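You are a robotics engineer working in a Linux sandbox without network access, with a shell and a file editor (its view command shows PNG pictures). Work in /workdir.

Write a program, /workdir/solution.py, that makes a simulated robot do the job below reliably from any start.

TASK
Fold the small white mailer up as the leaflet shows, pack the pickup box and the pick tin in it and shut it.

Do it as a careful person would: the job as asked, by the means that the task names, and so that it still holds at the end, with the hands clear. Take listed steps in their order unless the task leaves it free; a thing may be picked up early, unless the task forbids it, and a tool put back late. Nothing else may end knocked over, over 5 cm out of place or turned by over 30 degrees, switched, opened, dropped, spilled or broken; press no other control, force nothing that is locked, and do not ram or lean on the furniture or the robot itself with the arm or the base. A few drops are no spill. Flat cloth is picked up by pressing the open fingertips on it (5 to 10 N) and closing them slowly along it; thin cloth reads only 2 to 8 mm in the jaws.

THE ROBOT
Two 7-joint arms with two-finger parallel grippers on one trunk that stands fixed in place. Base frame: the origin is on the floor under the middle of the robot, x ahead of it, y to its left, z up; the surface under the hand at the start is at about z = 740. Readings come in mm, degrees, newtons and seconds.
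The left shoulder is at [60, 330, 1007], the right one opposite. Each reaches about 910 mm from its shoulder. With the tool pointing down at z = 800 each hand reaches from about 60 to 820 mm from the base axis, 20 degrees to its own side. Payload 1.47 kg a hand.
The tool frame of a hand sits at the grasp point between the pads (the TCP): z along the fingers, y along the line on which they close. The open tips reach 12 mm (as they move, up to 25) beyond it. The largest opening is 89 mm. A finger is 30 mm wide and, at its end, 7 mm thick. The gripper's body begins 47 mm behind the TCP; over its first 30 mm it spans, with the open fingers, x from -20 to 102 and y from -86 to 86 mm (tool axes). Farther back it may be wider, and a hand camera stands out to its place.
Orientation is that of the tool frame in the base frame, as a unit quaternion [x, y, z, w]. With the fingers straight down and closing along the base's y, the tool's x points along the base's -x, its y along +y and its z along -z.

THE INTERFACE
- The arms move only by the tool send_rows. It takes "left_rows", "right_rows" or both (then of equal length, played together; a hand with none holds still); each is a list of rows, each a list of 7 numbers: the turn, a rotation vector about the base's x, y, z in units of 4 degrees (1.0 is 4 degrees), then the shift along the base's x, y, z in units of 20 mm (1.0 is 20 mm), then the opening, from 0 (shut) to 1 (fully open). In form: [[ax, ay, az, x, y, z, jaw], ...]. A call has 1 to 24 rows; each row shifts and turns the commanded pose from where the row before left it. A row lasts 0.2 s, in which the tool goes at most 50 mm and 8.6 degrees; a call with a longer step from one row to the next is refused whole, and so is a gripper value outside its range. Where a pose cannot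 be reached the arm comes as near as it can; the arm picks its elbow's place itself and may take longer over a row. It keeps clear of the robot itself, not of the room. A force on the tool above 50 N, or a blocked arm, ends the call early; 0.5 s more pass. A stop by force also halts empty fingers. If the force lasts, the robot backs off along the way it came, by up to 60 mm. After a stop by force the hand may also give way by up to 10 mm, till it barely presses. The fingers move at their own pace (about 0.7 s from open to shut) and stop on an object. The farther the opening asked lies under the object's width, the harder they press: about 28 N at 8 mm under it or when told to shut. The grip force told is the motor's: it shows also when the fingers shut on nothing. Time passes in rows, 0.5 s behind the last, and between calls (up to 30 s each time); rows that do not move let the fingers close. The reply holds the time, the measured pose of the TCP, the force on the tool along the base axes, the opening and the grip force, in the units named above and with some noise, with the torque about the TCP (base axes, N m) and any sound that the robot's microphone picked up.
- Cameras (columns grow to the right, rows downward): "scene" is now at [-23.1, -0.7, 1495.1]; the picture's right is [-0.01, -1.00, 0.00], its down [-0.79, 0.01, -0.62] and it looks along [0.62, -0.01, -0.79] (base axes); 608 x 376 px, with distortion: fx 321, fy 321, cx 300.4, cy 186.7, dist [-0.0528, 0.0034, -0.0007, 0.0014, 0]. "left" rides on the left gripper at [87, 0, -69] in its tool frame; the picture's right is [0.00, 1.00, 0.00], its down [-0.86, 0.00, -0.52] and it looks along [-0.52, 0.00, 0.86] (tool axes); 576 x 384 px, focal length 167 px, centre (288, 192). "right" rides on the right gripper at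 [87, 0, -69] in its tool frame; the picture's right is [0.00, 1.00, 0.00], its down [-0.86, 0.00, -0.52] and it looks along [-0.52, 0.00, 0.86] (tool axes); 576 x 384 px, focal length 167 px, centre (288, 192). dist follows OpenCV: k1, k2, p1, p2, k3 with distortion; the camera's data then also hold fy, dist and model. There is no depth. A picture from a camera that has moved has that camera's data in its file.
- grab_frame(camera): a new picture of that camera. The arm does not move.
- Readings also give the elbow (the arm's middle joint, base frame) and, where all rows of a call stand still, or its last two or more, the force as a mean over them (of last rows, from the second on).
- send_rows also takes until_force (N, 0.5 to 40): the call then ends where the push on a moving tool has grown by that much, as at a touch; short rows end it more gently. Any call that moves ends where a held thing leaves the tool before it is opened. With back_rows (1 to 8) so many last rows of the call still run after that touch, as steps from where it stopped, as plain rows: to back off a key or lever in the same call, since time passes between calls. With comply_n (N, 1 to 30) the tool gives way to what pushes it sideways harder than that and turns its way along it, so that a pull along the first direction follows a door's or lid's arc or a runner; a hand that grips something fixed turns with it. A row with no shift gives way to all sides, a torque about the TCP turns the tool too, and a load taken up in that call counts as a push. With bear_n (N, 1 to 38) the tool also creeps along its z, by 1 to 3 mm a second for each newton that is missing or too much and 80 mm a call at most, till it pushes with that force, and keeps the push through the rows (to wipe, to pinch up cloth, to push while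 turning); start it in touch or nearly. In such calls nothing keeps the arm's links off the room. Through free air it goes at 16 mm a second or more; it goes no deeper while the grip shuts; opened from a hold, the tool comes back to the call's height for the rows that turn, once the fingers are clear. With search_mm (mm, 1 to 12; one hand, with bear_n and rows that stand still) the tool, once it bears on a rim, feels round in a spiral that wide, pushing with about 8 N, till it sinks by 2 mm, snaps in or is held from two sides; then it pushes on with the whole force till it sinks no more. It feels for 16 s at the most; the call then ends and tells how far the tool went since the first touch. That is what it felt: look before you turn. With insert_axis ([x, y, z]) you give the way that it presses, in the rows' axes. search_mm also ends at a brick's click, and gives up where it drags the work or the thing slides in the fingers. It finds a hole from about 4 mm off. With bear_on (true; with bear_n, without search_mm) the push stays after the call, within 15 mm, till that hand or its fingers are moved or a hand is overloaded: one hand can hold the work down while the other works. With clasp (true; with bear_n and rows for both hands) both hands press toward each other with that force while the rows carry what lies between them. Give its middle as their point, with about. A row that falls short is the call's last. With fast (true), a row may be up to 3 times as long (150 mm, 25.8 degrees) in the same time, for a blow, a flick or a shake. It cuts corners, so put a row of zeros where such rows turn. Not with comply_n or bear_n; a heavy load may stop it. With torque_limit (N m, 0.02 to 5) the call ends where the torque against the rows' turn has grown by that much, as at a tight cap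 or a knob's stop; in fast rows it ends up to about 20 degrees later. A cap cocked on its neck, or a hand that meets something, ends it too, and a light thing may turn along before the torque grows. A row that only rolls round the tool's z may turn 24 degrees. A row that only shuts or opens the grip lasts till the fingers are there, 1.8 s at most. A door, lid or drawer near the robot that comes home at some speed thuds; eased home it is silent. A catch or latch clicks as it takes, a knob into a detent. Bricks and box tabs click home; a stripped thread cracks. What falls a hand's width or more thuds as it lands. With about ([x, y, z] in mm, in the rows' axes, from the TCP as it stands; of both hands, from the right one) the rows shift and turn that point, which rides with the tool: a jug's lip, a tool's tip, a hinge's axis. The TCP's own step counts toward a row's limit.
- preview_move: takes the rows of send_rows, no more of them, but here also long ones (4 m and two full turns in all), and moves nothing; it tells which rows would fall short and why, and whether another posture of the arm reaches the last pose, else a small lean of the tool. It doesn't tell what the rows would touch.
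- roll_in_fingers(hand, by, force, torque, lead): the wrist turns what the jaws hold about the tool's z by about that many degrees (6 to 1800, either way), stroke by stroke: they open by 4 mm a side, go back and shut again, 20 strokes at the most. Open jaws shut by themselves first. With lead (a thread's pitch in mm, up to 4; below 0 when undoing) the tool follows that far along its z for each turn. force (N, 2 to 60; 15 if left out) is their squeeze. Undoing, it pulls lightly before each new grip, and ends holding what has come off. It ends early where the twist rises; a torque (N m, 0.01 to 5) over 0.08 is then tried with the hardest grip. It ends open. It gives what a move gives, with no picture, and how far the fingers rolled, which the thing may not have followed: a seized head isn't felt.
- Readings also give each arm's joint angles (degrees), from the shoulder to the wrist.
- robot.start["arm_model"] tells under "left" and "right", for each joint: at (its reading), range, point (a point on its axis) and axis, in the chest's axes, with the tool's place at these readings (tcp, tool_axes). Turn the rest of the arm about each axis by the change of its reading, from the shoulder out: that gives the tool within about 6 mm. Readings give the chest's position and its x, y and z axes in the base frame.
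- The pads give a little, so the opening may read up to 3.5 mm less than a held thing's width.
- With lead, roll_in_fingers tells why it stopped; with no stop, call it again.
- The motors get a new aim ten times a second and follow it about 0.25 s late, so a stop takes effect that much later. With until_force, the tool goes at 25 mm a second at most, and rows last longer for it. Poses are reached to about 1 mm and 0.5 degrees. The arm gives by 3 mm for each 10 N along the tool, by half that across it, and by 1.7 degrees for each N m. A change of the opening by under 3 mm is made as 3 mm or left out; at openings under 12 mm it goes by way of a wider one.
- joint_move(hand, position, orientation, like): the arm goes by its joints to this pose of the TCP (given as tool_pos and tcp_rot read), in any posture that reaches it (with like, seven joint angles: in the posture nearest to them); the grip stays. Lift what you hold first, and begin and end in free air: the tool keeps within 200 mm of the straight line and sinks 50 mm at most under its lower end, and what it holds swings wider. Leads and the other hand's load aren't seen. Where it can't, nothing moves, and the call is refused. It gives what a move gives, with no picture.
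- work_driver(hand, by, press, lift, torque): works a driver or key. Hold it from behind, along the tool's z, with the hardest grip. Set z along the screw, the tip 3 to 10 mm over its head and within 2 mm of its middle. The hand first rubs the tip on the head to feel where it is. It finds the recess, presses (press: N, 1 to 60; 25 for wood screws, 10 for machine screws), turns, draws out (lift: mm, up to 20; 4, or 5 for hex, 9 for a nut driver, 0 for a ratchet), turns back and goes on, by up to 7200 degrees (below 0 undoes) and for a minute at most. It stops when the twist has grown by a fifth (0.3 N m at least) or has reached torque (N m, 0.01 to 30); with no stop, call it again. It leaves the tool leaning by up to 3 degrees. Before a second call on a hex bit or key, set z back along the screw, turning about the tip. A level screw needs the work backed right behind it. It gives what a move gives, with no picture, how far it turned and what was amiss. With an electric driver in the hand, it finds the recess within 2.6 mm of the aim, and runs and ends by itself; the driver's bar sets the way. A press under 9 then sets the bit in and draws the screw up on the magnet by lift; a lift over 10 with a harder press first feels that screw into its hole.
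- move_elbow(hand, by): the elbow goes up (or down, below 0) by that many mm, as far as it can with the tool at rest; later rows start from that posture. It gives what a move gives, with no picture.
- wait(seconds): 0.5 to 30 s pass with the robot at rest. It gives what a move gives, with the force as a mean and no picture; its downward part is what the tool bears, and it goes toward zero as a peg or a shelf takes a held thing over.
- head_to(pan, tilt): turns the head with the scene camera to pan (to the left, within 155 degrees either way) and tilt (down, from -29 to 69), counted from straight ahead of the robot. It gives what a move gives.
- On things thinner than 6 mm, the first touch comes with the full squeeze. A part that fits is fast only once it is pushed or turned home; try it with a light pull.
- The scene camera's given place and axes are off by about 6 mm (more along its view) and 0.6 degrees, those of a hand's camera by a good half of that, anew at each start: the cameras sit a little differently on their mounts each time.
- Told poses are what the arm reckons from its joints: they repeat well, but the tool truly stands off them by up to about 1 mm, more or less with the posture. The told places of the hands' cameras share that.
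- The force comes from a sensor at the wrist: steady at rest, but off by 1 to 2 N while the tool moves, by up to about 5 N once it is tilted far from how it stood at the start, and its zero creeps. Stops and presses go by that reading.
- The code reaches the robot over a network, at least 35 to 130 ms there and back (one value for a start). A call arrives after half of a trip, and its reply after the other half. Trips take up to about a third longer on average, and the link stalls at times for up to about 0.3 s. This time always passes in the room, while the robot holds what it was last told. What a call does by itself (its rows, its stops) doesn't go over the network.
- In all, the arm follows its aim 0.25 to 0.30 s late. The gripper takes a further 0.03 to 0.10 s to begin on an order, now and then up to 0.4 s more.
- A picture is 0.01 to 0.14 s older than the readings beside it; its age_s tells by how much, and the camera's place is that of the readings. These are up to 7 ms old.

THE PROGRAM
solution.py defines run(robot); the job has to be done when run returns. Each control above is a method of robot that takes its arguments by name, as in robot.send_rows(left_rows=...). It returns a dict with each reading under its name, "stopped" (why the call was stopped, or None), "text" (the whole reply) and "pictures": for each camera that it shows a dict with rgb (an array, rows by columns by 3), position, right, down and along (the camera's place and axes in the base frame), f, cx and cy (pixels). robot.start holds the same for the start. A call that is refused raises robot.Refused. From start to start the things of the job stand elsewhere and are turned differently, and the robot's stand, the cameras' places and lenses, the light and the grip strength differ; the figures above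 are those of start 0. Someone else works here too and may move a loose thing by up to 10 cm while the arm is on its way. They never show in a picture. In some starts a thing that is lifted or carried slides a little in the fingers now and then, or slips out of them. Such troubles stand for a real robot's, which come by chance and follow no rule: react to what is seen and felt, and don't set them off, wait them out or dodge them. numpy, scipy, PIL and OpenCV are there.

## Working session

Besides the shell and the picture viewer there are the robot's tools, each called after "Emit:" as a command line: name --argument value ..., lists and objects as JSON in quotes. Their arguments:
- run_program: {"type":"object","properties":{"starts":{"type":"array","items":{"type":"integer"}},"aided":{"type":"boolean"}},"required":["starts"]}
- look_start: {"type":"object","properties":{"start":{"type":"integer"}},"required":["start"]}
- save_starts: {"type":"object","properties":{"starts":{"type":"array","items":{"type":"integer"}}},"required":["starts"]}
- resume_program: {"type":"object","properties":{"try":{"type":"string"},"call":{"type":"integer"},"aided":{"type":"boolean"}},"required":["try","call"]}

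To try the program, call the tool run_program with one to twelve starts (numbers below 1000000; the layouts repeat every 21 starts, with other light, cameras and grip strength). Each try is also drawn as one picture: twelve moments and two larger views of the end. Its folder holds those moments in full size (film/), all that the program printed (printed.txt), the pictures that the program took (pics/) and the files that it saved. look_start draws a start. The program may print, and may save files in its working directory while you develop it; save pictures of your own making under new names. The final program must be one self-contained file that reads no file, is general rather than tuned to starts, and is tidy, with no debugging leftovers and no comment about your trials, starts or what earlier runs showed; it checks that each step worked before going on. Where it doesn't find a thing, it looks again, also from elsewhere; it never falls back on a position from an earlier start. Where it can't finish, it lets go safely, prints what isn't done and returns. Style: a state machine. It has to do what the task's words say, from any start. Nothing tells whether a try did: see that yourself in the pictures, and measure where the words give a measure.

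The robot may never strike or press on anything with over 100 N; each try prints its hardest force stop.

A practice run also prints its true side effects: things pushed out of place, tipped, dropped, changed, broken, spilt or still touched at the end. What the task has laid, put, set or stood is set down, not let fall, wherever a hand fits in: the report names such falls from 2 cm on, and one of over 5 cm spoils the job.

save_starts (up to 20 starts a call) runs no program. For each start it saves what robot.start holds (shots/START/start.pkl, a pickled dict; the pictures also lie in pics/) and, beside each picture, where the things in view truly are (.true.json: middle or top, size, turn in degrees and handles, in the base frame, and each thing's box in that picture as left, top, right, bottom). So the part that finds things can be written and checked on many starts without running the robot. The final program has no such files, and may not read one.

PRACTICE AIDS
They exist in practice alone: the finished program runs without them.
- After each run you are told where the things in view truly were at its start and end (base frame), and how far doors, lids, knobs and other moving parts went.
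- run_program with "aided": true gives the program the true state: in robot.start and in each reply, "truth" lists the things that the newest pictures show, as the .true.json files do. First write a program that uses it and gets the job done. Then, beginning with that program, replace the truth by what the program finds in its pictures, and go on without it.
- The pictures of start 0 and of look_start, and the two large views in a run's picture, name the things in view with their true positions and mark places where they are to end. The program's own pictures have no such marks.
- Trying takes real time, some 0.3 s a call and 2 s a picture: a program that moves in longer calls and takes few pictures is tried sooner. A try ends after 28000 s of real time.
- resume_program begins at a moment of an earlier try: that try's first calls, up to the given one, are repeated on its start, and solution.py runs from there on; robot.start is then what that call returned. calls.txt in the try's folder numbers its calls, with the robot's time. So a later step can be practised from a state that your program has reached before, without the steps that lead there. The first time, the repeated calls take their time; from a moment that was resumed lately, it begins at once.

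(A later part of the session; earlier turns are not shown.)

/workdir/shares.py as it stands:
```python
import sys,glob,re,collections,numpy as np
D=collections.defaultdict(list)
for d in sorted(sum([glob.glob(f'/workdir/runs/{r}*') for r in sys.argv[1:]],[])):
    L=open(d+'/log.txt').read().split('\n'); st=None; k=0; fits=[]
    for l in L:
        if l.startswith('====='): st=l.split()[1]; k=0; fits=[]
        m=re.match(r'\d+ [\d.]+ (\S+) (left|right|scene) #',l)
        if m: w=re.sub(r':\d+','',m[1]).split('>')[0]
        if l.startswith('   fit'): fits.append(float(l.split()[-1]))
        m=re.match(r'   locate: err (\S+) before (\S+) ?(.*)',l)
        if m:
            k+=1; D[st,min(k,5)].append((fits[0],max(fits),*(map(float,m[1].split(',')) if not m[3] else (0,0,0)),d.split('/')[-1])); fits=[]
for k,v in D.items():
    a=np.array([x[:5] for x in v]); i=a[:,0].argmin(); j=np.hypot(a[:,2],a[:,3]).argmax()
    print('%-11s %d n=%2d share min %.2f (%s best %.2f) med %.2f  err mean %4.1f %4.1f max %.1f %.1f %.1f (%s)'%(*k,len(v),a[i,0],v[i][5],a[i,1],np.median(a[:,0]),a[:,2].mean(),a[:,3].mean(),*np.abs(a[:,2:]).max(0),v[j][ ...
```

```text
truly, at the end (base frame, mm): small white mailer left wall top middle [482.0, 96.0, 800.0], turned to 93.3 degrees (shut 90.0, open 0.0); small white mailer right wall top middle [480.0, -74.0, 800.0], turned to 92.5 degrees (shut 90.0, open 0.0); small white mailer left outer wall middle [482.0, 100.0, 771.0], turned to 89.5 degrees (shut 90.0, open 0.0); small white mailer right outer wall middle [480.0, -78.0, 771.0], turned to 89.5 degrees (shut 90.0, open 0.0); small white mailer left inner wall middle [482.0, 92.0, 771.0], turned to 86.0 degrees (shut 90.0, open 0.0); small white mailer right inner wall middle [480.0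, -70.0, 771.0], turned to 86.8 degrees (shut 90.0, open 0.0); small white mailer lid middle [481.0, 11.0, 798.0], turned to 91.3 degrees (shut 90.0, open 0.0); small white mailer front wall middle [426.0, 12.0, 771.0], turned to 89.2 degrees (shut 90.0, open 0.0); small white mailer tuck flap middle [429.0, 12.0, 770.0], turned to 88.3 degrees (shut 90.0, open 0.0); small white mailer back wall middle [534.0, 10.0, 771.0], turned to 91.2 degrees (shut 90.0, open 0.0); mailer leaflet middle [810.0, 424.0, 873.0], turned -92.0 degrees
truly, parts that move: small white mailer left front ear turns from 90 (shut) to 0 (open) degrees: -0 at the start, -56.1 to 155.4 on the way, 89.5 at the end; small white mailer front wall turns from 90 (shut) to 0 (open) degrees: 0 at the start, 0 to 155.4 on the way, 89.2 at the end; small white mailer right inner wall turns from 90 (shut) to 0 (open) degrees: 0 at the start, -0.1 to 109.1 on the way, 86.8 at the end; small white mailer right wall top turns from 90 (shut) to 0 (open) degrees: 0 at the start, -0.1 to 98.8 on the way, 92.5 at the end; small white mailer left outer wall turns from 90 (shut) to 0 (open) degrees: -0 at the start, -0 to 90.5 on the way, 89.5 at the end; small white mailer right front ear turns from 90 (shut) to 0 (open) degrees: -0 at the start, -56.1 to 155.4 on the way, 89.5 at the end; small white mailer left wall top turns from 90 (shut) to 0 (open) degrees: 0 at the start, -0.1 to 98.9 on the way, 93.3 at the end; small white mailer right outer wall turns from 90 (shut) to 0 (open) degrees: -0 at the start, -0.3 to 90.4 on the way, 89.5 at the end
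The mailer is folded, packed and shut.
end t 625.9 calls 315 T=88 L=91 B=91 F=89 lbe=90 rbe=90 ro=90 lo=90 rfe=90 lfe=90 li=86 lt=94 rw=91 ri=87 rt=93 lw=91

start 24: the program ran to its end; ended at 606 s after 317 calls; force stops 0; side effects: none; picture: runs/068_start24/film.png
truly, at the start (base frame, mm): small white mailer middle [604.0, -25.0, 741.0], turned -84.0 degrees; pickup box middle [601.0, 291.0, 749.0], turned -113.0 degrees; small white mailer inside top [608.0, -24.0, 743.0], turned -84.0 degrees; pick tin middle [610.0, -289.0, 748.0], turned 17.0 degrees; small white mailer left front ear middle [511.0, 75.0, 741.0], turned to -0.0 degrees (shut 90.0, open 0.0); small white mailer right front ear middle [534.0, -141.0, 741.0], turned to -0.0 degrees (shut 90.0, open 0.0); small white mailer left inner wall middle [585.0, 158.0, 741.0], turned to 0.0 degrees (shut 90.0, open 0.0); small white mailer left wall top middle [588.0, 125.0, 741.0], turned to 0.0 degrees (shut 90.0, open 0.0); small white mailer left outer wall middle [591.0, 93.0, 741.0], turned to -0.0 degrees (shut 90.0, open 0.0); small white mailer front wall middle [521.0, -33.0, 741.0], turned to 0.0 degrees (shut 90.0, open 0.0); small white mailer right outer wall middle [616.0, -142.0, 741.0], turned to -0.0 degrees (shut 90.0, open 0.0); small white mailer right wall top middle [620.0, -175.0, 741.0], turned to 0.0 degrees (shut 90.0, open 0.0); small white mailer right inner wall middle [623.0, -207.0, 741.0], turned to 0.0 degrees (shut 90.0, open 0.0); small white mailer left back ear middle [674.0, 92.0, 741.0], turned to 0.0 degrees (shut 90.0, open 0.0); small white mailer right back ear middle [697.0, -124.0, 741.0], turned to 0.0 degrees (shut 90.0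, open 0.0); small white mailer back wall middle [687.0, -16.0, 741.0], turned to -0.0 degrees (shut 90.0, open 0.0)
truly, at the end (base frame, mm): small white mailer left wall top middle [494.0, 97.0, 801.0], turned to 90.3 degrees (shut 90.0, open 0.0); small white mailer right wall top middle [492.0, -74.0, 800.0], turned to 93.5 degrees (shut 90.0, open 0.0); small white mailer left outer wall middle [494.0, 100.0, 771.0], turned to 89.5 degrees (shut 90.0, open 0.0); small white mailer right outer wall middle [492.0, -77.0, 771.0], turned to 89.5 degrees (shut 90.0, open 0.0); small white mailer left inner wall middle [494.0, 93.0, 771.0], turned to 89.0 degrees (shut 90.0, open 0.0); small white mailer right inner wall middle [492.0, -70.0, 771.0], turned to 85.8 degrees (shut 90.0, open 0.0); small white mailer lid middle [493.0, 12.0, 798.0], turned to 91.3 degrees (shut 90.0, open 0.0); small white mailer front wall middle [438.0, 12.0, 771.0], turned to 89.2 degrees (shut 90.0, open 0.0); small white mailer tuck flap middle [441.0, 12.0, 770.0], turned to 88.2 degrees (shut 90.0, open 0.0); small white mailer back wall middle [546.0, 11.0, 771.0], turned to 91.2 degrees (shut 90.0, open 0.0); preamp valve middle [498.0, 275.0, 608.0], turned -81.0 degrees; preamp valve middle [498.0, 195.0, 608.0], turned -102.0 degrees; lamp jewel middle [498.0, -180.0, 585.0], turned -90.0 degrees; preamp valve middle [498.0, 115.0, 608.0], turned -82.0 degrees
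truly, parts that move: small white mailer left front ear turns from 90 (shut) to 0 (open) degrees: -0 at the start, -55.2 to 159.8 on the way, 89.5 at the end; small white mailer right front ear turns from 90 (shut) to 0 (open) degrees: -0 at the start, -55.2 to 152.9 on the way, 89.5 at the end; small white mailer left inner wall turns from 90 (shut) to 0 (open) degrees: 0 at the start, 0 to 109.5 on the way, 89 at the end; small white mailer left wall top turns from 90 (shut) to 0 (open) degrees: 0 at the start, 0 to 98.3 on the way, 90.3 at the end; small white mailer left outer wall turns from 90 (shut) to 0 (open) degrees: -0 at the start, -0.2 to 90.5 on the way, 89.5 at the end; small white mailer front wall turns from 90 (shut) to 0 (open) degrees: 0 at the start, -0.4 to 155.2 on the way, 89.2 at the end; small white mailer right outer wall turns from 90 (shut) to 0 (open) degrees: -0 at the start, -1.1 to 90.4 on the way, 89.5 at the end; small white mailer right wall top turns from 90 (shut) to 0 (open) degrees: 0 at the start, 0 to 99.1 on the way, 93.5 at the end
call 25 TURN_BLANK: the mailer did not follow the fingers
The mailer is folded, packed and shut.
end t 606.0 calls 317 ro=90 rbe=90 T=88 L=91 B=91 F=90 lbe=90 rfe=90 lfe=90 lo=89 rt=94 li=89 lt=90 rw=91 ri=86 lw=89

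start 25: the program ran to its end; ended at 615 s after 319 calls; force stops 1, the hardest at 50 N; side effects: none; picture: runs/068_start25/film.png
truly, at the start (base frame, mm): small white mailer middle [460.0, -77.0, 741.0], turned -69.0 degrees; pickup box middle [501.0, 240.0, 749.0], turned -112.0 degrees; small white mailer inside top [464.0, -75.0, 743.0], turned -69.0 degrees; pick tin middle [542.0, -350.0, 748.0], turned 16.0 degrees; small white mailer left lid wing middle [580.0, 74.0, 741.0], turned to 0.0 degrees (shut 90.0, open 0.0); small white mailer left back ear middle [498.0, 54.0, 741.0], turned to 0.0 degrees (shut 90.0, open 0.0); mailer leaflet middle [730.0, 355.0, 873.0], turned -99.0 degrees; small white mailer left inner wall middle [395.0, 95.0, 741.0], turned to 0.0 degrees (shut 90.0, open 0.0); small white mailer left wall top middle [407.0, 65.0, 741.0], turned to 0.0 degrees (shut 90.0, open 0.0); small white mailer left outer wall middle [418.0, 34.0, 741.0], turned to -0.0 degrees (shut 90.0, open 0.0); small white mailer lid middle [615.0, -18.0, 741.0], turned to -0.0 degrees (shut 90.0, open 0.0); small white mailer right front ear middle [421.0, -207.0, 741.0], turned to -0.0 degrees (shut 90.0, open 0.0); small white mailer tuck flap middle [688.0, 9.0, 741.0], turned to -0.0 degrees (shut 90.0, open 0.0); small white mailer back wall middle [538.0, -47.0, 741.0], turned to -0.0 degrees (shut 90.0, open 0.0); small white mailer right outer wall middle [502.0, -187.0, 741.0], turned to -0.0 degrees (shut 90.0, open 0.0); small white mailer right wall top middle [513.0, -218.0, 741.0], turned to 0.0 degrees (shut 90.0, open 0.0)
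truly, at the end (base frame, mm): small white mailer left wall top middle [482.0, 98.0, 800.0], turned to 92.1 degrees (shut 90.0, open 0.0); small white mailer right wall top middle [480.0, -72.0, 800.0], turned to 93.4 degrees (shut 90.0, open 0.0); small white mailer left outer wall middle [482.0, 101.0, 771.0], turned to 89.5 degrees (shut 90.0, open 0.0); small white mailer right outer wall middle [480.0, -76.0, 771.0], turned to 89.5 degrees (shut 90.0, open 0.0); small white mailer right lid wing middle [481.0, -64.0, 777.0], turned to 89.0 degrees (shut 90.0, open 0.0); small white mailer left inner wall middle [482.0, 94.0, 771.0], turned to 87.2 degrees (shut 90.0, open 0.0); small white mailer right inner wall middle [480.0, -68.0, 771.0], turned to 85.9 degrees (shut 90.0, open 0.0); small white mailer lid middle [481.0, 13.0, 798.0], turned to 91.3 degrees (shut 90.0, open 0.0); small white mailer front wall middle [426.0, 14.0, 771.0], turned to 89.2 degrees (shut 90.0, open 0.0); small white mailer tuck flap middle [429.0, 14.0, 770.0], turned to 88.2 degrees (shut 90.0, open 0.0); mailer leaflet middle [727.0, 378.0, 873.0], turned -102.0 degrees; small white mailer back wall middle [534.0, 12.0, 771.0], turned to 91.2 degrees (shut 90.0, open 0.0); amplifier chassis middle [470.0, 455.0, 624.0], turned -90.0 degrees
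truly, parts that move: small white mailer left lid wing turns from 90 (shut) to 0 (open) degrees: 0 at the start, 0 to 172 on the way, 90.2 at the end; small white mailer left back ear turns from 90 (shut) to 0 (open) degrees: 0 at the start, -20.8 to 152.9 on the way, 89.5 at the end; small white mailer left inner wall turns from 90 (shut) to 0 (open) degrees: 0 at the start, 0 to 109.5 on the way, 87.2 at the end; small white mailer left wall top turns from 90 (shut) to 0 (open) degrees: 0 at the start, -0.1 to 99 on the way, 92.1 at the end; small white mailer left outer wall turns from 90 (shut) to 0 (open) degrees: -0 at the start, -0 to 90.5 on the way, 89.5 at the end; small white mailer lid turns from 90 (shut) to 0 (open) degrees: -0 at the start, -37.7 to 91.4 on the way, 91.3 at the end; small white mailer right front ear turns from 90 (shut) to 0 (open) degrees: -0 at the start, -52.9 to 156.1 on the way, 89.5 at the end; small white mailer tuck flap turns from 90 (shut) to 0 (open) degrees: -0 at the start, -2.9 to 108.9 on the way, 88.2 at the end
The mailer is folded, packed and shut.
end t 615.4 calls 319 T=88 L=91 B=91 F=89 rbe=90 rfe=90 lbe=90 lfe=90 ro=90 li=87 lt=92 lo=90 rw=88 ri=86 rt=94 lw=90

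start 27: the program ran to its end; ended at 665 s after 349 calls; force stops 0; side effects: none; picture: runs/068_start27/film.png
truly, at the start (base frame, mm): small white mailer middle [613.0, -157.0, 741.0], turned -42.0 degrees; pickup box middle [624.0, 210.0, 749.0], turned -84.0 degrees; small white mailer inside top [615.0, -154.0, 743.0], turned -42.0 degrees; pick tin middle [610.0, -398.0, 748.0], turned 17.0 degrees; small white mailer left inner wall middle [477.0, -34.0, 741.0], turned to 0.0 degrees (shut 90.0, open 0.0); small white mailer left wall top middle [501.0, -56.0, 741.0], turned to 0.0 degrees (shut 90.0, open 0.0); small white mailer left outer wall middle [525.0, -78.0, 741.0], turned to -0.0 degrees (shut 90.0, open 0.0); small white mailer left back ear middle [587.0, -23.0, 741.0], turned to 0.0 degrees (shut 90.0, open 0.0); small white mailer left lid wing middle [651.0, 32.0, 741.0], turned to 0.0 degrees (shut 90.0, open 0.0); small white mailer left front ear middle [477.0, -145.0, 741.0], turned to -0.0 degrees (shut 90.0, open 0.0); small white mailer back wall middle [669.0, -95.0, 741.0], turned to -0.0 degrees (shut 90.0, open 0.0); small white mailer lid middle [723.0, -34.0, 741.0], turned to -0.0 degrees (shut 90.0, open 0.0); small white mailer front wall middle [557.0, -219.0, 741.0], turned to 0.0 degrees (shut 90.0, open 0.0); preamp valve middle [498.0, 95.0, 608.0], turned -102.0 degrees; preamp valve middle [498.0, 175.0, 608.0], turned -81.0 degrees; small white mailer tuck flap middle [776.0, 24.0, 741.0], turned to -0.0 degrees (shut 90.0, open 0.0)
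truly, at the end (base frame, mm): small white mailer left wall top middle [493.0, 98.0, 800.0], turned to 90.9 degrees (shut 90.0, open 0.0); small white mailer right wall top middle [492.0, -72.0, 800.0], turned to 92.4 degrees (shut 90.0, open 0.0); small white mailer left outer wall middle [493.0, 102.0, 771.0], turned to 89.5 degrees (shut 90.0, open 0.0); small white mailer right outer wall middle [492.0, -75.0, 771.0], turned to 89.5 degrees (shut 90.0, open 0.0); small white mailer left inner wall middle [493.0, 94.0, 771.0], turned to 88.4 degrees (shut 90.0, open 0.0); small white mailer right inner wall middle [492.0, -68.0, 771.0], turned to 86.9 degrees (shut 90.0, open 0.0); small white mailer lid middle [493.0, 13.0, 798.0], turned to 91.3 degrees (shut 90.0, open 0.0); small white mailer front wall middle [438.0, 13.0, 771.0], turned to 89.2 degrees (shut 90.0, open 0.0); small white mailer tuck flap middle [441.0, 13.0, 770.0], turned to 88.2 degrees (shut 90.0, open 0.0); lamp jewel middle [498.0, -280.0, 585.0], turned -90.0 degrees; fuse cap middle [498.0, -200.0, 587.0], turned -90.0 degrees; amplifier chassis middle [570.0, 405.0, 624.0], turned -90.0 degrees
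truly, parts that move: small white mailer left inner wall turns from 90 (shut) to 0 (open) degrees: 0 at the start, 0 to 109.9 on the way, 88.4 at the end; small white mailer left wall top turns from 90 (shut) to 0 (open) degrees: 0 at the start, 0 to 99 on the way, 90.9 at the end; small white mailer left outer wall turns from 90 (shut) to 0 (open) degrees: -0 at the start, -0 to 90.4 on the way, 89.5 at the end; small white mailer left back ear turns from 90 (shut) to 0 (open) degrees: 0 at the start, -40.5 to 154.3 on the way, 89.5 at the end; small white mailer left lid wing turns from 90 (shut) to 0 (open) degrees: 0 at the start, 0 to 172 on the way, 90 at the end; small white mailer left front ear turns from 90 (shut) to 0 (open) degrees: -0 at the start, -56.2 to 160.3 on the way, 89.5 at the end; small white mailer back wall turns from 90 (shut) to 0 (open) degrees: -0 at the start, -0 to 150.9 on the way, 91.2 at the end; small white mailer lid turns from 90 (shut) to 0 (open) degrees: -0 at the start, -44.2 to 91.3 on the way, 91.3 at the end
call 245 PACK_BOX: the thing slipped out of the fingers
The mailer is folded, packed and shut.
end t 664.6 calls 349 ro=90 rbe=90 T=88 L=91 B=91 F=90 lbe=90 rfe=90 lfe=90 lo=90 li=88 lt=91 rw=88 ri=87 rt=92 lw=90

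start 29: the program ran to its end; ended at 632 s after 331 calls; force stops 0; side effects: none; picture: runs/068_start29/film.png
truly, at the start (base frame, mm): small white mailer middle [488.0, -56.0, 741.0], turned -110.0 degrees; pickup box middle [550.0, 235.0, 749.0], turned -75.0 degrees; small white mailer inside top [492.0, -58.0, 743.0], turned -110.0 degrees; pick tin middle [503.0, -335.0, 748.0], turned 15.0 degrees; small white mailer left front ear middle [448.0, 74.0, 741.0], turned to -0.0 degrees (shut 90.0, open 0.0); small white mailer left wall top middle [540.0, 85.0, 741.0], turned to 0.0 degrees (shut 90.0, open 0.0); small white mailer right inner wall middle [425.0, -228.0, 741.0], turned to 0.0 degrees (shut 90.0, open 0.0); small white mailer left inner wall middle [551.0, 116.0, 741.0], turned to 0.0 degrees (shut 90.0, open 0.0); small white mailer left outer wall middle [528.0, 54.0, 741.0], turned to -0.0 degrees (shut 90.0, open 0.0); small white mailer right wall top middle [436.0, -198.0, 741.0], turned to 0.0 degrees (shut 90.0, open 0.0); small white mailer right outer wall middle [447.0, -167.0, 741.0], turned to -0.0 degrees (shut 90.0, open 0.0); small white mailer right back ear middle [528.0, -187.0, 741.0], turned to 0.0 degrees (shut 90.0, open 0.0); small white mailer front wall middle [410.0, -28.0, 741.0], turned to 0.0 degrees (shut 90.0, open 0.0); small white mailer left back ear middle [602.0, 17.0, 741.0], turned to 0.0 degrees (shut 90.0, open 0.0); small white mailer right front ear middle [374.0, -130.0, 741.0], turned to -0.0 degrees (shut 90.0, open 0.0); small white mailer right lid wing middle [610.0, -206.0, 741.0], turned to 0.0 degrees (shut 90.0, open 0.0)
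truly, at the end (base frame, mm): small white mailer left wall top middle [480.0, 98.0, 800.0], turned to 91.5 degrees (shut 90.0, open 0.0); small white mailer right wall top middle [479.0, -73.0, 801.0], turned to 90.1 degrees (shut 90.0, open 0.0); small white mailer left outer wall middle [480.0, 101.0, 771.0], turned to 89.5 degrees (shut 90.0, open 0.0); small white mailer right outer wall middle [479.0, -76.0, 771.0], turned to 89.5 degrees (shut 90.0, open 0.0); small white mailer left lid wing middle [481.0, 89.0, 777.0], turned to 90.3 degrees (shut 90.0, open 0.0); small white mailer left inner wall middle [480.0, 94.0, 771.0], turned to 87.8 degrees (shut 90.0, open 0.0); small white mailer right inner wall middle [479.0, -69.0, 772.0], turned to 89.2 degrees (shut 90.0, open 0.0); small white mailer lid middle [480.0, 13.0, 798.0], turned to 91.3 degrees (shut 90.0, open 0.0); small white mailer front wall middle [425.0, 13.0, 771.0], turned to 89.2 degrees (shut 90.0, open 0.0); small white mailer tuck flap middle [428.0, 13.0, 770.0], turned to 88.2 degrees (shut 90.0, open 0.0); small white mailer back wall middle [533.0, 12.0, 771.0], turned to 91.2 degrees (shut 90.0, open 0.0); mailer leaflet middle [766.0, 340.0, 873.0], turned -88.0 degrees; amplifier chassis middle [470.0, 455.0, 624.0], turned -90.0 degrees
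truly, parts that move: small white mailer left front ear turns from 90 (shut) to 0 (open) degrees: -0 at the start, -58.9 to 154.1 on the way, 89.5 at the end; small white mailer left wall top turns from 90 (shut) to 0 (open) degrees: 0 at the start, -0.1 to 99 on the way, 91.5 at the end; small white mailer right inner wall turns from 90 (shut) to 0 (open) degrees: 0 at the start, -0.1 to 109.9 on the way, 89.2 at the end; small white mailer left inner wall turns from 90 (shut) to 0 (open) degrees: 0 at the start, -0.1 to 109.9 on the way, 87.8 at the end; small white mailer left outer wall turns from 90 (shut) to 0 (open) degrees: -0 at the start, -0 to 90.5 on the way, 89.5 at the end; small white mailer right wall top turns from 90 (shut) to 0 (open) degrees: 0 at the start, 0 to 98.6 on the way, 90.1 at the end; small white mailer right outer wall turns from 90 (shut) to 0 (open) degrees: -0 at the start, -0.3 to 90.4 on the way, 89.5 at the end; small white mailer right back ear turns from 90 (shut) to 0 (open) degrees: 0 at the start, -40.3 to 153.5 on the way, 89.5 at the end
The mailer is folded, packed and shut.
end t 631.7 calls 331 T=88 L=91 B=91 F=89 lbe=90 rbe=90 rfe=90 lfe=90 ro=90 lo=90 li=88 lt=92 rw=88 ri=90 rt=90 lw=90

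start 32: the program ran to its end; ended at 699 s after 365 calls; force stops 2, the hardest at 50 N; side effects: none; picture: runs/068_start32/film.png
truly, at the start (base frame, mm): small white mailer middle [477.0, 61.0, 741.0], turned -75.0 degrees; pickup box middle [517.0, 435.0, 749.0], turned -95.0 degrees; small white mailer inside top [481.0, 62.0, 743.0], turned -75.0 degrees; pick tin middle [517.0, -207.0, 748.0], turned 10.0 degrees; small white mailer left inner wall middle [429.0, 237.0, 741.0], turned to 0.0 degrees (shut 90.0, open 0.0); small white mailer left wall top middle [438.0, 206.0, 741.0], turned to 0.0 degrees (shut 90.0, open 0.0); small white mailer left outer wall middle [446.0, 174.0, 741.0], turned to -0.0 degrees (shut 90.0, open 0.0); small white mailer left back ear middle [528.0, 187.0, 741.0], turned to 0.0 degrees (shut 90.0, open 0.0); small white mailer left front ear middle [369.0, 144.0, 741.0], turned to -0.0 degrees (shut 90.0, open 0.0); small white mailer left lid wing middle [611.0, 199.0, 741.0], turned to 0.0 degrees (shut 90.0, open 0.0); small white mailer back wall middle [558.0, 82.0, 741.0], turned to -0.0 degrees (shut 90.0, open 0.0); small white mailer lid middle [637.0, 104.0, 741.0], turned to -0.0 degrees (shut 90.0, open 0.0); small white mailer front wall middle [397.0, 39.0, 741.0], turned to 0.0 degrees (shut 90.0, open 0.0); small white mailer right front ear middle [426.0, -66.0, 741.0], turned to -0.0 degrees (shut 90.0, open 0.0); small white mailer right wall top middle [517.0, -85.0, 741.0], turned to 0.0 degrees (shut 90.0, open 0.0); small white mailer tuck flap middle [712.0, 124.0, 741.0], turned to -0.0 degrees (shut 90.0, open 0.0)
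truly, at the end (base frame, mm): small white mailer left wall top middle [473.0, 98.0, 800.0], turned to 93.4 degrees (shut 90.0, open 0.0); small white mailer right wall top middle [472.0, -73.0, 801.0], turned to 89.4 degrees (shut 90.0, open 0.0); small white mailer left outer wall middle [473.0, 101.0, 771.0], turned to 89.5 degrees (shut 90.0, open 0.0); small white mailer right outer wall middle [472.0, -76.0, 771.0], turned to 89.5 degrees (shut 90.0, open 0.0); small white mailer left inner wall middle [473.0, 94.0, 771.0], turned to 85.9 degrees (shut 90.0, open 0.0); small white mailer right inner wall middle [472.0, -69.0, 772.0], turned to 89.9 degrees (shut 90.0, open 0.0); small white mailer lid middle [473.0, 13.0, 798.0], turned to 91.4 degrees (shut 90.0, open 0.0); small white mailer front wall middle [418.0, 13.0, 771.0], turned to 89.3 degrees (shut 90.0, open 0.0); small white mailer tuck flap middle [421.0, 13.0, 770.0], turned to 88.1 degrees (shut 90.0, open 0.0); small white mailer back wall middle [526.0, 12.0, 771.0], turned to 91.1 degrees (shut 90.0, open 0.0); mailer leaflet middle [741.0, 490.0, 873.0], turned -96.0 degrees; valve tray middle [475.0, 295.0, 579.0], turned -90.0 degrees
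truly, parts that move: small white mailer left inner wall turns from 90 (shut) to 0 (open) degrees: 0 at the start, 0 to 109.7 on the way, 85.9 at the end; small white mailer left wall top turns from 90 (shut) to 0 (open) degrees: 0 at the start, 0 to 99.2 on the way, 93.4 at the end; small white mailer left outer wall turns from 90 (shut) to 0 (open) degrees: -0 at the start, -0 to 90.5 on the way, 89.5 at the end; small white mailer left back ear turns from 90 (shut) to 0 (open) degrees: 0 at the start, -32.9 to 154.1 on the way, 89.5 at the end; small white mailer left front ear turns from 90 (shut) to 0 (open) degrees: -0 at the start, -60.4 to 154 on the way, 89.5 at the end; small white mailer left lid wing turns from 90 (shut) to 0 (open) degrees: 0 at the start, -1.6 to 172 on the way, 89.6 at the end; small white mailer back wall turns from 90 (shut) to 0 (open) degrees: -0 at the start, -0 to 149 on the way, 91.1 at the end; small white mailer lid turns from 90 (shut) to 0 (open) degrees: -0 at the start, -46.1 to 91.4 on the way, 91.4 at the end
call 242 PACK_BOX: the thing slipped out of the fingers
call 258 PACK_BOX: the pickup box is no longer there
The mailer is folded, packed and shut.
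end t 699.4 calls 365 rbe=90 T=88 L=91 B=91 F=90 lbe=90 rfe=90 lfe=90 ro=90 lo=90 li=86 lt=94 rw=88 ri=90 rt=90 lw=90

start 35: the program ran to its end; ended at 604 s after 316 calls; force stops 0; side effects: none; picture: runs/068_start35/film.png
truly, at the start (base frame, mm): small white mailer middle [568.0, 80.0, 741.0], turned 147.0 degrees; pickup box middle [577.0, 349.0, 749.0], turned -105.0 degrees; small white mailer inside top [566.0, 76.0, 743.0], turned 147.0 degrees; pick tin middle [569.0, -256.0, 748.0], turned 1.0 degrees; small white mailer tuck flap middle [436.0, -125.0, 741.0], turned to -0.0 degrees (shut 90.0, open 0.0); small white mailer right inner wall middle [414.0, 179.0, 741.0], turned to 0.0 degrees (shut 90.0, open 0.0); small white mailer right wall top middle [441.0, 161.0, 741.0], turned to 0.0 degrees (shut 90.0, open 0.0); small white mailer right outer wall middle [469.0, 143.0, 741.0], turned to -0.0 degrees (shut 90.0, open 0.0); small white mailer lid middle [478.0, -60.0, 741.0], turned to -0.0 degrees (shut 90.0, open 0.0); small white mailer right front ear middle [521.0, 207.0, 741.0], turned to -0.0 degrees (shut 90.0, open 0.0); small white mailer left lid wing middle [561.0, -113.0, 741.0], turned to 0.0 degrees (shut 90.0, open 0.0); small white mailer right lid wing middle [395.0, -7.0, 741.0], turned to 0.0 degrees (shut 90.0, open 0.0); small white mailer right back ear middle [432.0, 69.0, 741.0], turned to 0.0 degrees (shut 90.0, open 0.0); small white mailer back wall middle [523.0, 9.0, 741.0], turned to -0.0 degrees (shut 90.0, open 0.0); small white mailer left back ear middle [615.0, -48.0, 741.0], turned to 0.0 degrees (shut 90.0, open 0.0); small white mailer front wall middle [613.0, 150.0,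 741.0], turned to 0.0 degrees (shut 90.0, open 0.0)
truly, at the end (base frame, mm): small white mailer left wall top middle [482.0, 97.0, 800.0], turned to 91.2 degrees (shut 90.0, open 0.0); small white mailer right wall top middle [481.0, -74.0, 800.0], turned to 93.5 degrees (shut 90.0, open 0.0); small white mailer right outer wall middle [481.0, -77.0, 771.0], turned to 89.5 degrees (shut 90.0, open 0.0); small white mailer left outer wall middle [482.0, 100.0, 771.0], turned to 89.5 degrees (shut 90.0, open 0.0); small white mailer left inner wall middle [482.0, 93.0, 771.0], turned to 88.1 degrees (shut 90.0, open 0.0); small white mailer right inner wall middle [481.0, -70.0, 771.0], turned to 85.8 degrees (shut 90.0, open 0.0); small white mailer lid middle [482.0, 12.0, 798.0], turned to 91.3 degrees (shut 90.0, open 0.0); small white mailer front wall middle [427.0, 12.0, 771.0], turned to 89.2 degrees (shut 90.0, open 0.0); small white mailer tuck flap middle [430.0, 12.0, 770.0], turned to 88.2 degrees (shut 90.0, open 0.0); small white mailer back wall middle [535.0, 11.0, 771.0], turned to 91.2 degrees (shut 90.0, open 0.0); mailer leaflet middle [787.0, 465.0, 873.0], turned -86.0 degrees
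truly, parts that move: small white mailer tuck flap turns from 90 (shut) to 0 (open) degrees: -0 at the start, -3.6 to 108.8 on the way, 88.2 at the end; small white mailer right inner wall turns from 90 (shut) to 0 (open) degrees: 0 at the start, -0.1 to 110.1 on the way, 85.8 at the end; small white mailer right wall top turns from 90 (shut) to 0 (open) degrees: 0 at the start, 0 to 99.1 on the way, 93.5 at the end; small white mailer right outer wall turns from 90 (shut) to 0 (open) degrees: -0 at the start, -0.4 to 90.4 on the way, 89.5 at the end; small white mailer lid turns from 90 (shut) to 0 (open) degrees: -0 at the start, -43 to 91.4 on the way, 91.3 at the end; small white mailer right front ear turns from 90 (shut) to 0 (open) degrees: -0 at the start, -57.5 to 156.2 on the way, 89.5 at the end; small white mailer left lid wing turns from 90 (shut) to 0 (open) degrees: 0 at the start, 0 to 172 on the way, 90.1 at the end; small white mailer right lid wing turns from 90 (shut) to 0 (open) degrees: 0 at the start, -1.5 to 172 on the way, 89 at the end
The mailer is folded, packed and shut.
end t 604.1 calls 316 T=88 L=91 B=91 F=89 lbe=90 rbe=90 rfe=90 lfe=90 ro=90 li=88 lt=92 lo=90 rw=88 ri=86 rt=94 lw=90
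```

```bash
cd /workdir && cp -r src src_068 && python3 held.py 068 | cut -c1-220; python3 shares.py 068 | tail -30
```

```text
068_start17 22tin(1,-0,19,0,0) 230box(1,-0,17,-0,0) 262tin(-1,-0,20,0,0) 
     end {'pickup box': (315, 5.0, 49.0, 12.0, -1, 0), 'pick tin': (315, 4.0, -16.0, 11.0, '', 0)}
068_start19 22box(-0,-1,19,0,0) 42box(-1,-0,20,0,0) 250box(-1,-1,19,-0,0) 252box(-2,0,21,-0,0) 282tin(-2,-0,20,0,0) 
     end {'pickup box': (332, 4.0, 50.0, 12.0, 0, 0), 'pick tin': (332, 5.0, -16.0, 11.0, '', 0)}
068_start21 22box(1,1,18,-0,0) 206box(2,0,19,0,0) 249box(2,0,18,0,0) 281tin(-2,0,21,0,0) 
     end {'pickup box': (334, 3.1, 51.1, 12.0, 0, 0), 'pick tin': (334, 3.3, -14.9, 11.0, '', 0)}
068_start22 22box(1,-0,17,-0,0) 230box(-1,-0,19,0,0) 262tin(-2,1,19,0,0) 
     end {'pickup box': (311, 5.0, 49.0, 12.0, 0, 0), 'pick tin': (311, 5.0, -16.0, 11.0, '', 0)}
068_start23 22box(0,0,17,-0,0) 230box(-0,0,19,-0,0) 262tin(-1,0,21,0,0) 
     end {'pickup box': (315, 3.2, 48.1, 12.0, 0, 0), 'pick tin': (315, 3.3, -15.9, 11.0, '', 0)}
068_start24 234box(1,1,19,0,0) 266tin(-2,-0,16,0,0) 
     end {'pickup box': (317, 4.1, 51.1, 12.0, 0, 0), 'pick tin': (317, 5.3, -15.9, 11.0, '', 0)}
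068_start25 26box(-1,0,18,0,0) 234box(-2,0,19,-0,0) 266tin(-0,0,20,0,0) 
     end {'pickup box': (319, 3.1, 50.1, 12.0, 0, 0), 'pick tin': (319, 5.3, -15.9, 11.0, '', 0)}
068_start27 22box(-1,0,18,-0,0) 243box(-1,0,18,-0,0) 265box(-1,-0,19,0,0) 297tin(1,-1,19,0,0) 299tin(1,-0,16,0,1) 
     end {'pickup box': (349, 4.0, 51.0, 12.0, 0, 0), 'pick tin': (349, 2.0, -15.0, 11.0, '', 0)}
068_start29 22box(0,-0,18,-0,0) 40tin(1,0,19,0,0) 249box(-0,-0,17,0,0) 281tin(-0,0,20,0,0) 
     end {'pickup box': (331, 5.0, 49.0, 12.0, -1, 0), 'pick tin': (331, 5.0, -16.0, 11.0, '', 0)}
068_start32 22tin(-1,0,20,0,0) 240box(0,-1,20,-0,0) 284box(-0,-0,19,0,0) 316tin(-1,-0,19,0,0) 
     end {'pickup box': (365, 3.0, 48.0, 12.0, 0, 0), 'pick tin': (365, 3.0, -18.0, 11.0, '', 0)}
068_start35 22tin(-1,-0,17,0,0) 230box(1,-0,19,-0,0) 266tin(-1,-0,17,0,0) 
     end {'pickup box': (316, 6.0, 51.0, 12.0, 0, 0), 'pick tin': (316, 5.0, -16.0, 11.0, '', 0)}
068_start7 212box(1,1,19,0,0) 244tin(-2,0,22,0,0) 
     end {'pickup box': (296, 4.1, 50.1, 12.0, 0, 0), 'pick tin': (296, 6.3, -15.9, 11.0, '', 0)}
TURN_BLANK  2 n=14 share min 0.84 (068_start25 best 0.84) med 0.94  err mean  0.2 -0.4 max 0.8 1.7 0.6 (068_start32)
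TURN_BLANK  3 n=14 share min 0.04 (068_start24 best 0.80) med 0.92  err mean -0.1  0.0 max 1.0 1.1 0.6 (068_start27)
LIFT_LID    1 n=12 share min 0.90 (068_start17 best 0.90) med 0.95  err mean  0.0  0.1 max 0.9 1.6 0.6 (068_start7)
LIFT_LID    2 n=12 share min 0.91 (068_start17 best 0.91) med 0.96  err mean  0.5 -0.2 max 1.0 2.0 0.7 (068_start23)
LIFT_FRONT  1 n=12 share min 0.83 (068_start17 best 0.83) med 0.95  err mean -0.7 -0.5 max 1.8 1.7 1.1 (068_start22)
FRONT_WALL  1 n=12 share min 0.74 (068_start17 best 0.74) med 0.91  err mean -0.7 -3.1 max 1.8 5.2 0.7 (068_start17)
FRONT_WALL  2 n=12 share min 0.86 (068_start23 best 0.86) med 1.00  err mean  0.3  0.1 max 1.6 1.9 0.6 (068_start21)
SQUARE_UP   1 n=12 share min 0.76 (068_start17 best 0.76) med 0.86  err mean -0.6 -2.3 max 1.4 7.1 0.6 (068_start32)
RIGHT_EARS  1 n=12 share min 0.83 (068_start17 best 0.83) med 0.88  err mean  0.3  0.0 max 1.3 1.0 0.5 (068_start25)
RIGHT_EARS  2 n=12 share min 0.81 (068_start22 best 0.81) med 0.84  err mean  0.2  0.1 max 1.5 1.1 0.5 (068_start22)
RIGHT_EARS  3 n=12 share min 0.88 (068_start17 best 0.88) med 0.91  err mean  0.4 -0.0 max 1.5 0.9 0.6 (068_start25)
LEFT_EARS   1 n=12 share min 0.81 (068_start17 best 0.81) med 0.88  err mean  0.4  0.1 max 1.2 1.4 0.5 (068_start21)
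LEFT_EARS   2 n=12 share min 0.79 (068_start22 best 0.79) med 0.82  err mean  0.2 -0.0 max 2.6 0.9 0.5 (068_start22)
LEFT_EARS   3 n=12 share min 0.85 (068_start17 best 0.85) med 0.89  err mean  0.4 -0.0 max 1.5 1.3 0.7 (068_start24)
LEFT_WALL   1 n=12 share min 0.84 (068_start17 best 0.84) med 0.89  err mean  0.4 -0.1 max 1.4 1.3 0.6 (068_start25)
LEFT_WALL   2 n=12 share min 0.81 (068_start17 best 0.81) med 0.89  err mean  0.2 -0.2 max 2.3 1.0 0.4 (068_start22)
LEFT_WALL   3 n=12 share min 0.88 (068_start17 best 0.88) med 0.88  err mean  0.2 -0.1 max 1.3 0.8 0.6 (068_start22)
RIGHT_WALL  1 n=12 share min 0.70 (068_start17 best 0.70) med 0.77  err mean  0.1  0.3 max 1.4 1.5 0.7 (068_start25)
RIGHT_WALL  2 n=12 share min 0.76 (068_start21 best 0.76) med 0.90  err mean  0.6 -0.1 max 1.7 1.4 0.9 (068_start25)
PACK_BOX    1 n=13 share min 0.92 (068_start7 best 0.92) med 0.96  err mean  0.5  0.1 max 2.1 1.6 0.7 (068_start25)
PACK_BOX    2 n=12 share min 0.92 (068_start27 best 0.92) med 0.96  err mean  0.7  0.0 max 2.5 1.2 0.9 (068_start25)
SHIFT_BOX   1 n=12 share min 0.88 (068_start24 best 0.88) med 0.94  err mean  0.5  0.0 max 1.2 0.9 1.0 (068_start22)
SHIFT_BOX   2 n=12 share min 0.86 (068_start24 best 0.86) med 0.92  err mean  0.4  0.1 max 1.1 1.1 1.2 (068_start27)
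PACK_TIN    1 n=12 share min 0.83 (068_start25 best 0.83) med 0.91  err mean  0.4 -0.1 max 1.2 1.3 0.7 (068_start19)
PACK_TIN    2 n=12 share min 0.87 (068_start29 best 0.87) med 0.93  err mean  0.4  0.1 max 1.1 1.1 0.9 (068_start27)
WINGS       1 n=12 share min 0.84 (068_start25 best 0.84) med 0.95  err mean  0.8  0.1 max 2.5 1.6 1.1 (068_start25)
PRESS_LID   1 n=12 share min 0.73 (068_start25 best 0.73) med 0.86  err mean  0.4 -0.2 max 2.0 1.4 1.0 (068_start29)
PRESS_LID   2 n=12 share min 0.69 (068_start32 best 0.69) med 0.82  err mean  0.5 -0.2 max 2.5 1.3 0.6 (068_start7)
RIGHT_WALL  3 n= 1 share min 0.96 (068_start21 best 0.96) med 0.96  err mean  1.0  0.6 max 1.0 0.6 0.6 (068_start21)
PACK_BOX    3 n= 2 share min 0.95 (068_start32 best 0.95) med 0.96  err mean -0.2 -0.2 max 0.8 1.0 0.8 (068_start27)
```

```bash
cd /workdir && sed -n 316,470p src/p5_job.py
```

```text
                self.arms.frame = spot
                self.arms.go(hand, Way((0, 0, 20), step=20), holding=True)
                self.set_down(hand, item)
                return True
        return False

    def pick(self, item):
        """Grips an item where it lies, in whose frame the arms are then; gives the hand that holds it."""
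        arms = self.arms
        if not self.items[item]:
            self.look_around_for(item)
        hand = LEFT if self.items[item].y > self.mailer.y else RIGHT

        def gripped_at(place, camera):
            return Place(place.x, place.y, camera + (item is BOX) * wrap(place.yaw - camera, 180))

        grip = gripped_at(self.items[item], hand * (-105 if item is BOX else -135))
        self.park_both({hand: hand * grip.yaw, -hand: 90})
        jaw, heights = item.width + 26, [110, 38]
        for _ in range(6):
            arms.frame = grip
            arms.go(hand, jaws_at((0, 0, heights[0]), upright(X), jaw), Way(rows=2))
            seen = self.find(item, [self.view(NAME[hand])])
            if seen or heights[0] > 100:
                self.items[item] = seen
                require(seen, f"the {item.name} is no longer there")
            heights = heights[1:] if seen and seen.distance(grip) < 25 else [110, 38]
            grip = gripped_at(self.items[item], grip.yaw)
            if not heights:
                break
        require(not heights, f"the {item.name} does not stay put")
        arms.frame = grip
        require(not arms.go(hand, jaws_at((0, 0, 26), upright(X), jaw), jaws_at((0, 0, 7), upright(X), jaw, 5),
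                            until_force=6), f"a finger came down on the {item.name}")
        arms.go(hand, jaws_at((0, 0, 7), upright(X), item.width).but(jaw=0), Way(rows=2))
        require(abs(arms.width(hand) - item.width) < 4, f"the {item.name} is not squarely in the jaws")
        return hand

    def look_around_for(self, item):
        """Searches the whole table, with the hands out of the head's view and then with the hands' cameras."""
        arms = self.arms
        self.park_both()
        arms.frame = Place(0, 0)
        arms.move({hand: [Way((340, hand * 500, 250))] for hand in HANDS})
        self.items[item] = self.find(item, [self.view("scene")])
        for y in (380, 220):
            if not self.items[item]:
                arms.move({hand: [Way((self.edge + 60, hand * y, 250), upright(X), OPEN)] for hand in HANDS})
                self.items[item] = self.find(item, [self.view(NAME[hand]) for hand in HANDS])
        require(self.items[item], f"the {item.name} is not to be seen")

    def lower(self, hand, item, point):
        """Lowers the held item until it stands at this point. False if it comes down on something."""
        low = jaws_at(np.add(point, (0, 0, 4)), self.arms.aim(hand).rot, item.width, 5).but(jaw=0)
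        self.arms.go(hand, low, holding=True, until_force=4)
        return self.arms.tip(hand)[2] < low.tip[2] + 14

    def release(self, hand, item):
        tip = self.arms.tip(hand)
        self.arms.go(hand, Way(tip, jaw=item.width + 8), Way(rows=2), Way(tip + 38 * Z, step=15))

    def set_down(self, hand, item):
        """Stands the held item on the table, at the origin of the arms' frame."""
        self.items[item] = self.arms.frame
        require(self.lower(hand, item, (0, 0, 0)), f"the {item.name} came down on something")
        self.release(hand, item)
        self.park(hand)

    # ---- the end walls

    def turn_blank(self):
        arms = self.arms
        if self.make_room(self.locate(*HANDS)):
            return self.state
        slide = self.layout.next_slide(self.mailer)
        middle = slide.start.toward(slide.end, 0.5).yaw
        rots = {hand: upright(X if abs(wrap(hand * middle + 10)) < 90 else -X) for hand in HANDS}
        for hand in HANDS:
            self.park(hand, hand * (self.mailer.yaw + 180 * (rots[hand][0, 0] < 0)))

        def fingers(spread, z, step=40):
            return {hand: Way(corner + spread * np.sign(corner) + z * Z, rots[hand], 0, step)
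                    for hand, corner in slide.corners.items()}

        def move(*stations, **options):
            arms.move({hand: [station[hand] for station in stations] for hand in HANDS}, **options)

        move(fingers(10, 150), fingers(10, 70))
        self.confirm(*HANDS)
        move(fingers(10, 9), fingers(10, 3, 6), fingers(3, 1.5, 4), fingers(3, -0.7, 1))
        grip, route = fingers(-1, -0.7, 3), [self.mailer.toward(slide.end, share) for share in np.linspace(0, 1, 15)[1:]]
        move(grip, *({hand: self.carried(grip[hand], place) for hand in HANDS} for place in route), grazing=True)
        self.mailer = arms.frame = route[-1]
        move(fingers(5, 0), fingers(10, 70), fingers(10, 150))
        self.locate(*HANDS)
        require(self.mailer.distance(slide.end) < 12 and abs(wrap(self.mailer.yaw - slide.end.yaw)) < 5,
                "the mailer did not follow the fingers")
        return State.LIFT_LID if slide.end is self.layout.turned else self.state

    def carried(self, way, place):
        """Where a waypoint on the mailer gets to when the mailer moves to this place."""
        return Way(self.mailer.to_local(place.to_base(way.tip)), turn(Z, place.yaw - self.mailer.yaw) @ way.rot)

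    def hold_for_back_wall(self):
        """The left hand holds the base down, leaning clear of the lid. False if an item had to be moved first."""
        arms, rot = self.arms, upright(Y, -X, 37)
        for hand in HANDS:
            self.park(hand, hand * (self.mailer.yaw + 90))
        arms.move({LEFT: [Way((-60, 60, 150), upright(Y), 0)], RIGHT: [Way((270, -40, 170), upright(Y), 0)]})
        if self.make_room(self.locate(*HANDS)):
            return False
        arms.go(LEFT, Way((-40, 0, 110), rot, 0))
        arms.hold_down(LEFT, (-20, 0, CARD), rot, 18, (3, 0))
        self.confirm(RIGHT)
        return True

    def prise_flap(self):
        """Lifts the blank's far edge by a pad's friction on it, so that it stays a little off the table."""
        arms = self.arms

        def pad(clear, z, step):
            return behind((270 + clear, 0, z), X, 6, 70, step=step)

        arms.go(RIGHT, pad(12, 40, 40), pad(12, 9, 15))
        zero = arms.force(RIGHT)
        arms.go(RIGHT, pad(9, 3, 6), pad(9, -1, 1.5))
        arms.push(RIGHT, -3 * Z, zero, np.array([Z]))
        arms.shift(RIGHT, -9 * X - arms.give(RIGHT, 4 * X), step=4)
        arms.push(RIGHT, vec(-5, 0, -3), zero, np.array([X, Z]))
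        require((arms.force(RIGHT) - zero)[0] > 3.4, "the finger did not find the card's edge")
        start = arms.aim(RIGHT).tip
        arms.go(RIGHT, *(Way(start + 180 * vec(cosd(a) - 1, 0, sind(a)), step=4 if a <= 5 else 10)
                         for a in (2.5, 5, 11, 17, 24, 30, 36)), Way(rows=2))
        load = arms.force(RIGHT)
        arms.go(RIGHT, pad(15, 106, 20), Way(rows=2))
        require(np.linalg.norm(load - arms.force(RIGHT)) > 0.8, "the card's edge slipped off the finger")

    def lift_lid(self):
        """Gets the jaws round the far edge and swings the lid up, which bends the back wall half way."""
        arms = self.arms
        if "back" in self.folds:
            return State.BACK_WALL
        if not self.hold_for_back_wall():
            return self.state
        self.prise_flap()

        def radial(angle, radius):
            return vec(54 + radius * cosd(angle), 0, radius * sind(angle))

        arms.go(RIGHT, behind((295, 0, 60), X, 25, 70, step=40), behind((285, 0, 6), X, 25, 70, step=20),
                *(behind(radial(angle, 212), X, lean, 70, depth, 18)
                  for angle, depth, lean in ((4, 11, 25), (12, 20, 28), (24, 26, 33), (36, 29, 36))))
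        self.pinch(RIGHT, "flap")
        self.folds.update(back=45, lid=10)
        self.loose.add("back")
```

```bash
cd /workdir && python3 lg.py 068_start32 232 275 | cut -c1-230; grep -n -i "force\|stop" runs/068_start32/printed.txt | head; grep -n -i "force\|stop" runs/068_start25/printed.txt | head
```

```text
##### 068_start32
232 pack:1501>pick:1123 left # box@594,486,749,-109,0
233 pack:1501>pick:1122  |L 0,-1,104 F0,0,0 w68.0 # box@597,488,749,-110,0
240 pack:1501>pick:1135  |L 0,-1,6 F0,-0,-0 w42.1 # box@596,488,750,-110,0
241 pack_box:1527>pack:1503  |L 0,-0,38 F0,-0,-0 w42.1 # box@596,489,782,-110,0
242 pack_box:1527>pack:1509  |L 40,281,38 F-0,0.0,-0 # box@547,376,749,-128,0 >> stopped in row 8 (left hand): the held thing left the tool
!!!!! SETBACK the thing slipped out of the fingers
===== PACK_BOX after call 248 rbe=90 T=2 L=-21 B=89 F=90 lbe=90 rfe=90 lfe=90 ro=90 lo=90 li=86 lt=94 ri=90 rt=90
   locate: err -0.0,0.2,0.4 before -0.5,-0.4,-0.2
!!!!! SETBACK the pickup box is no longer there
===== PACK_BOX after call 264 rbe=90 T=2 L=-21 B=89 F=90 lbe=90 rfe=90 lfe=90 ro=90 lo=90 li=86 lt=94 ri=90 rt=90
   locate: err -0.3,0.5,0.5 before -0.0,0.2,0.4
276 515.2 park_both:1009>park:1003  |R -0.3,-271.1,250.1 F0.1,0.1,0.2 w82.1 #
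```

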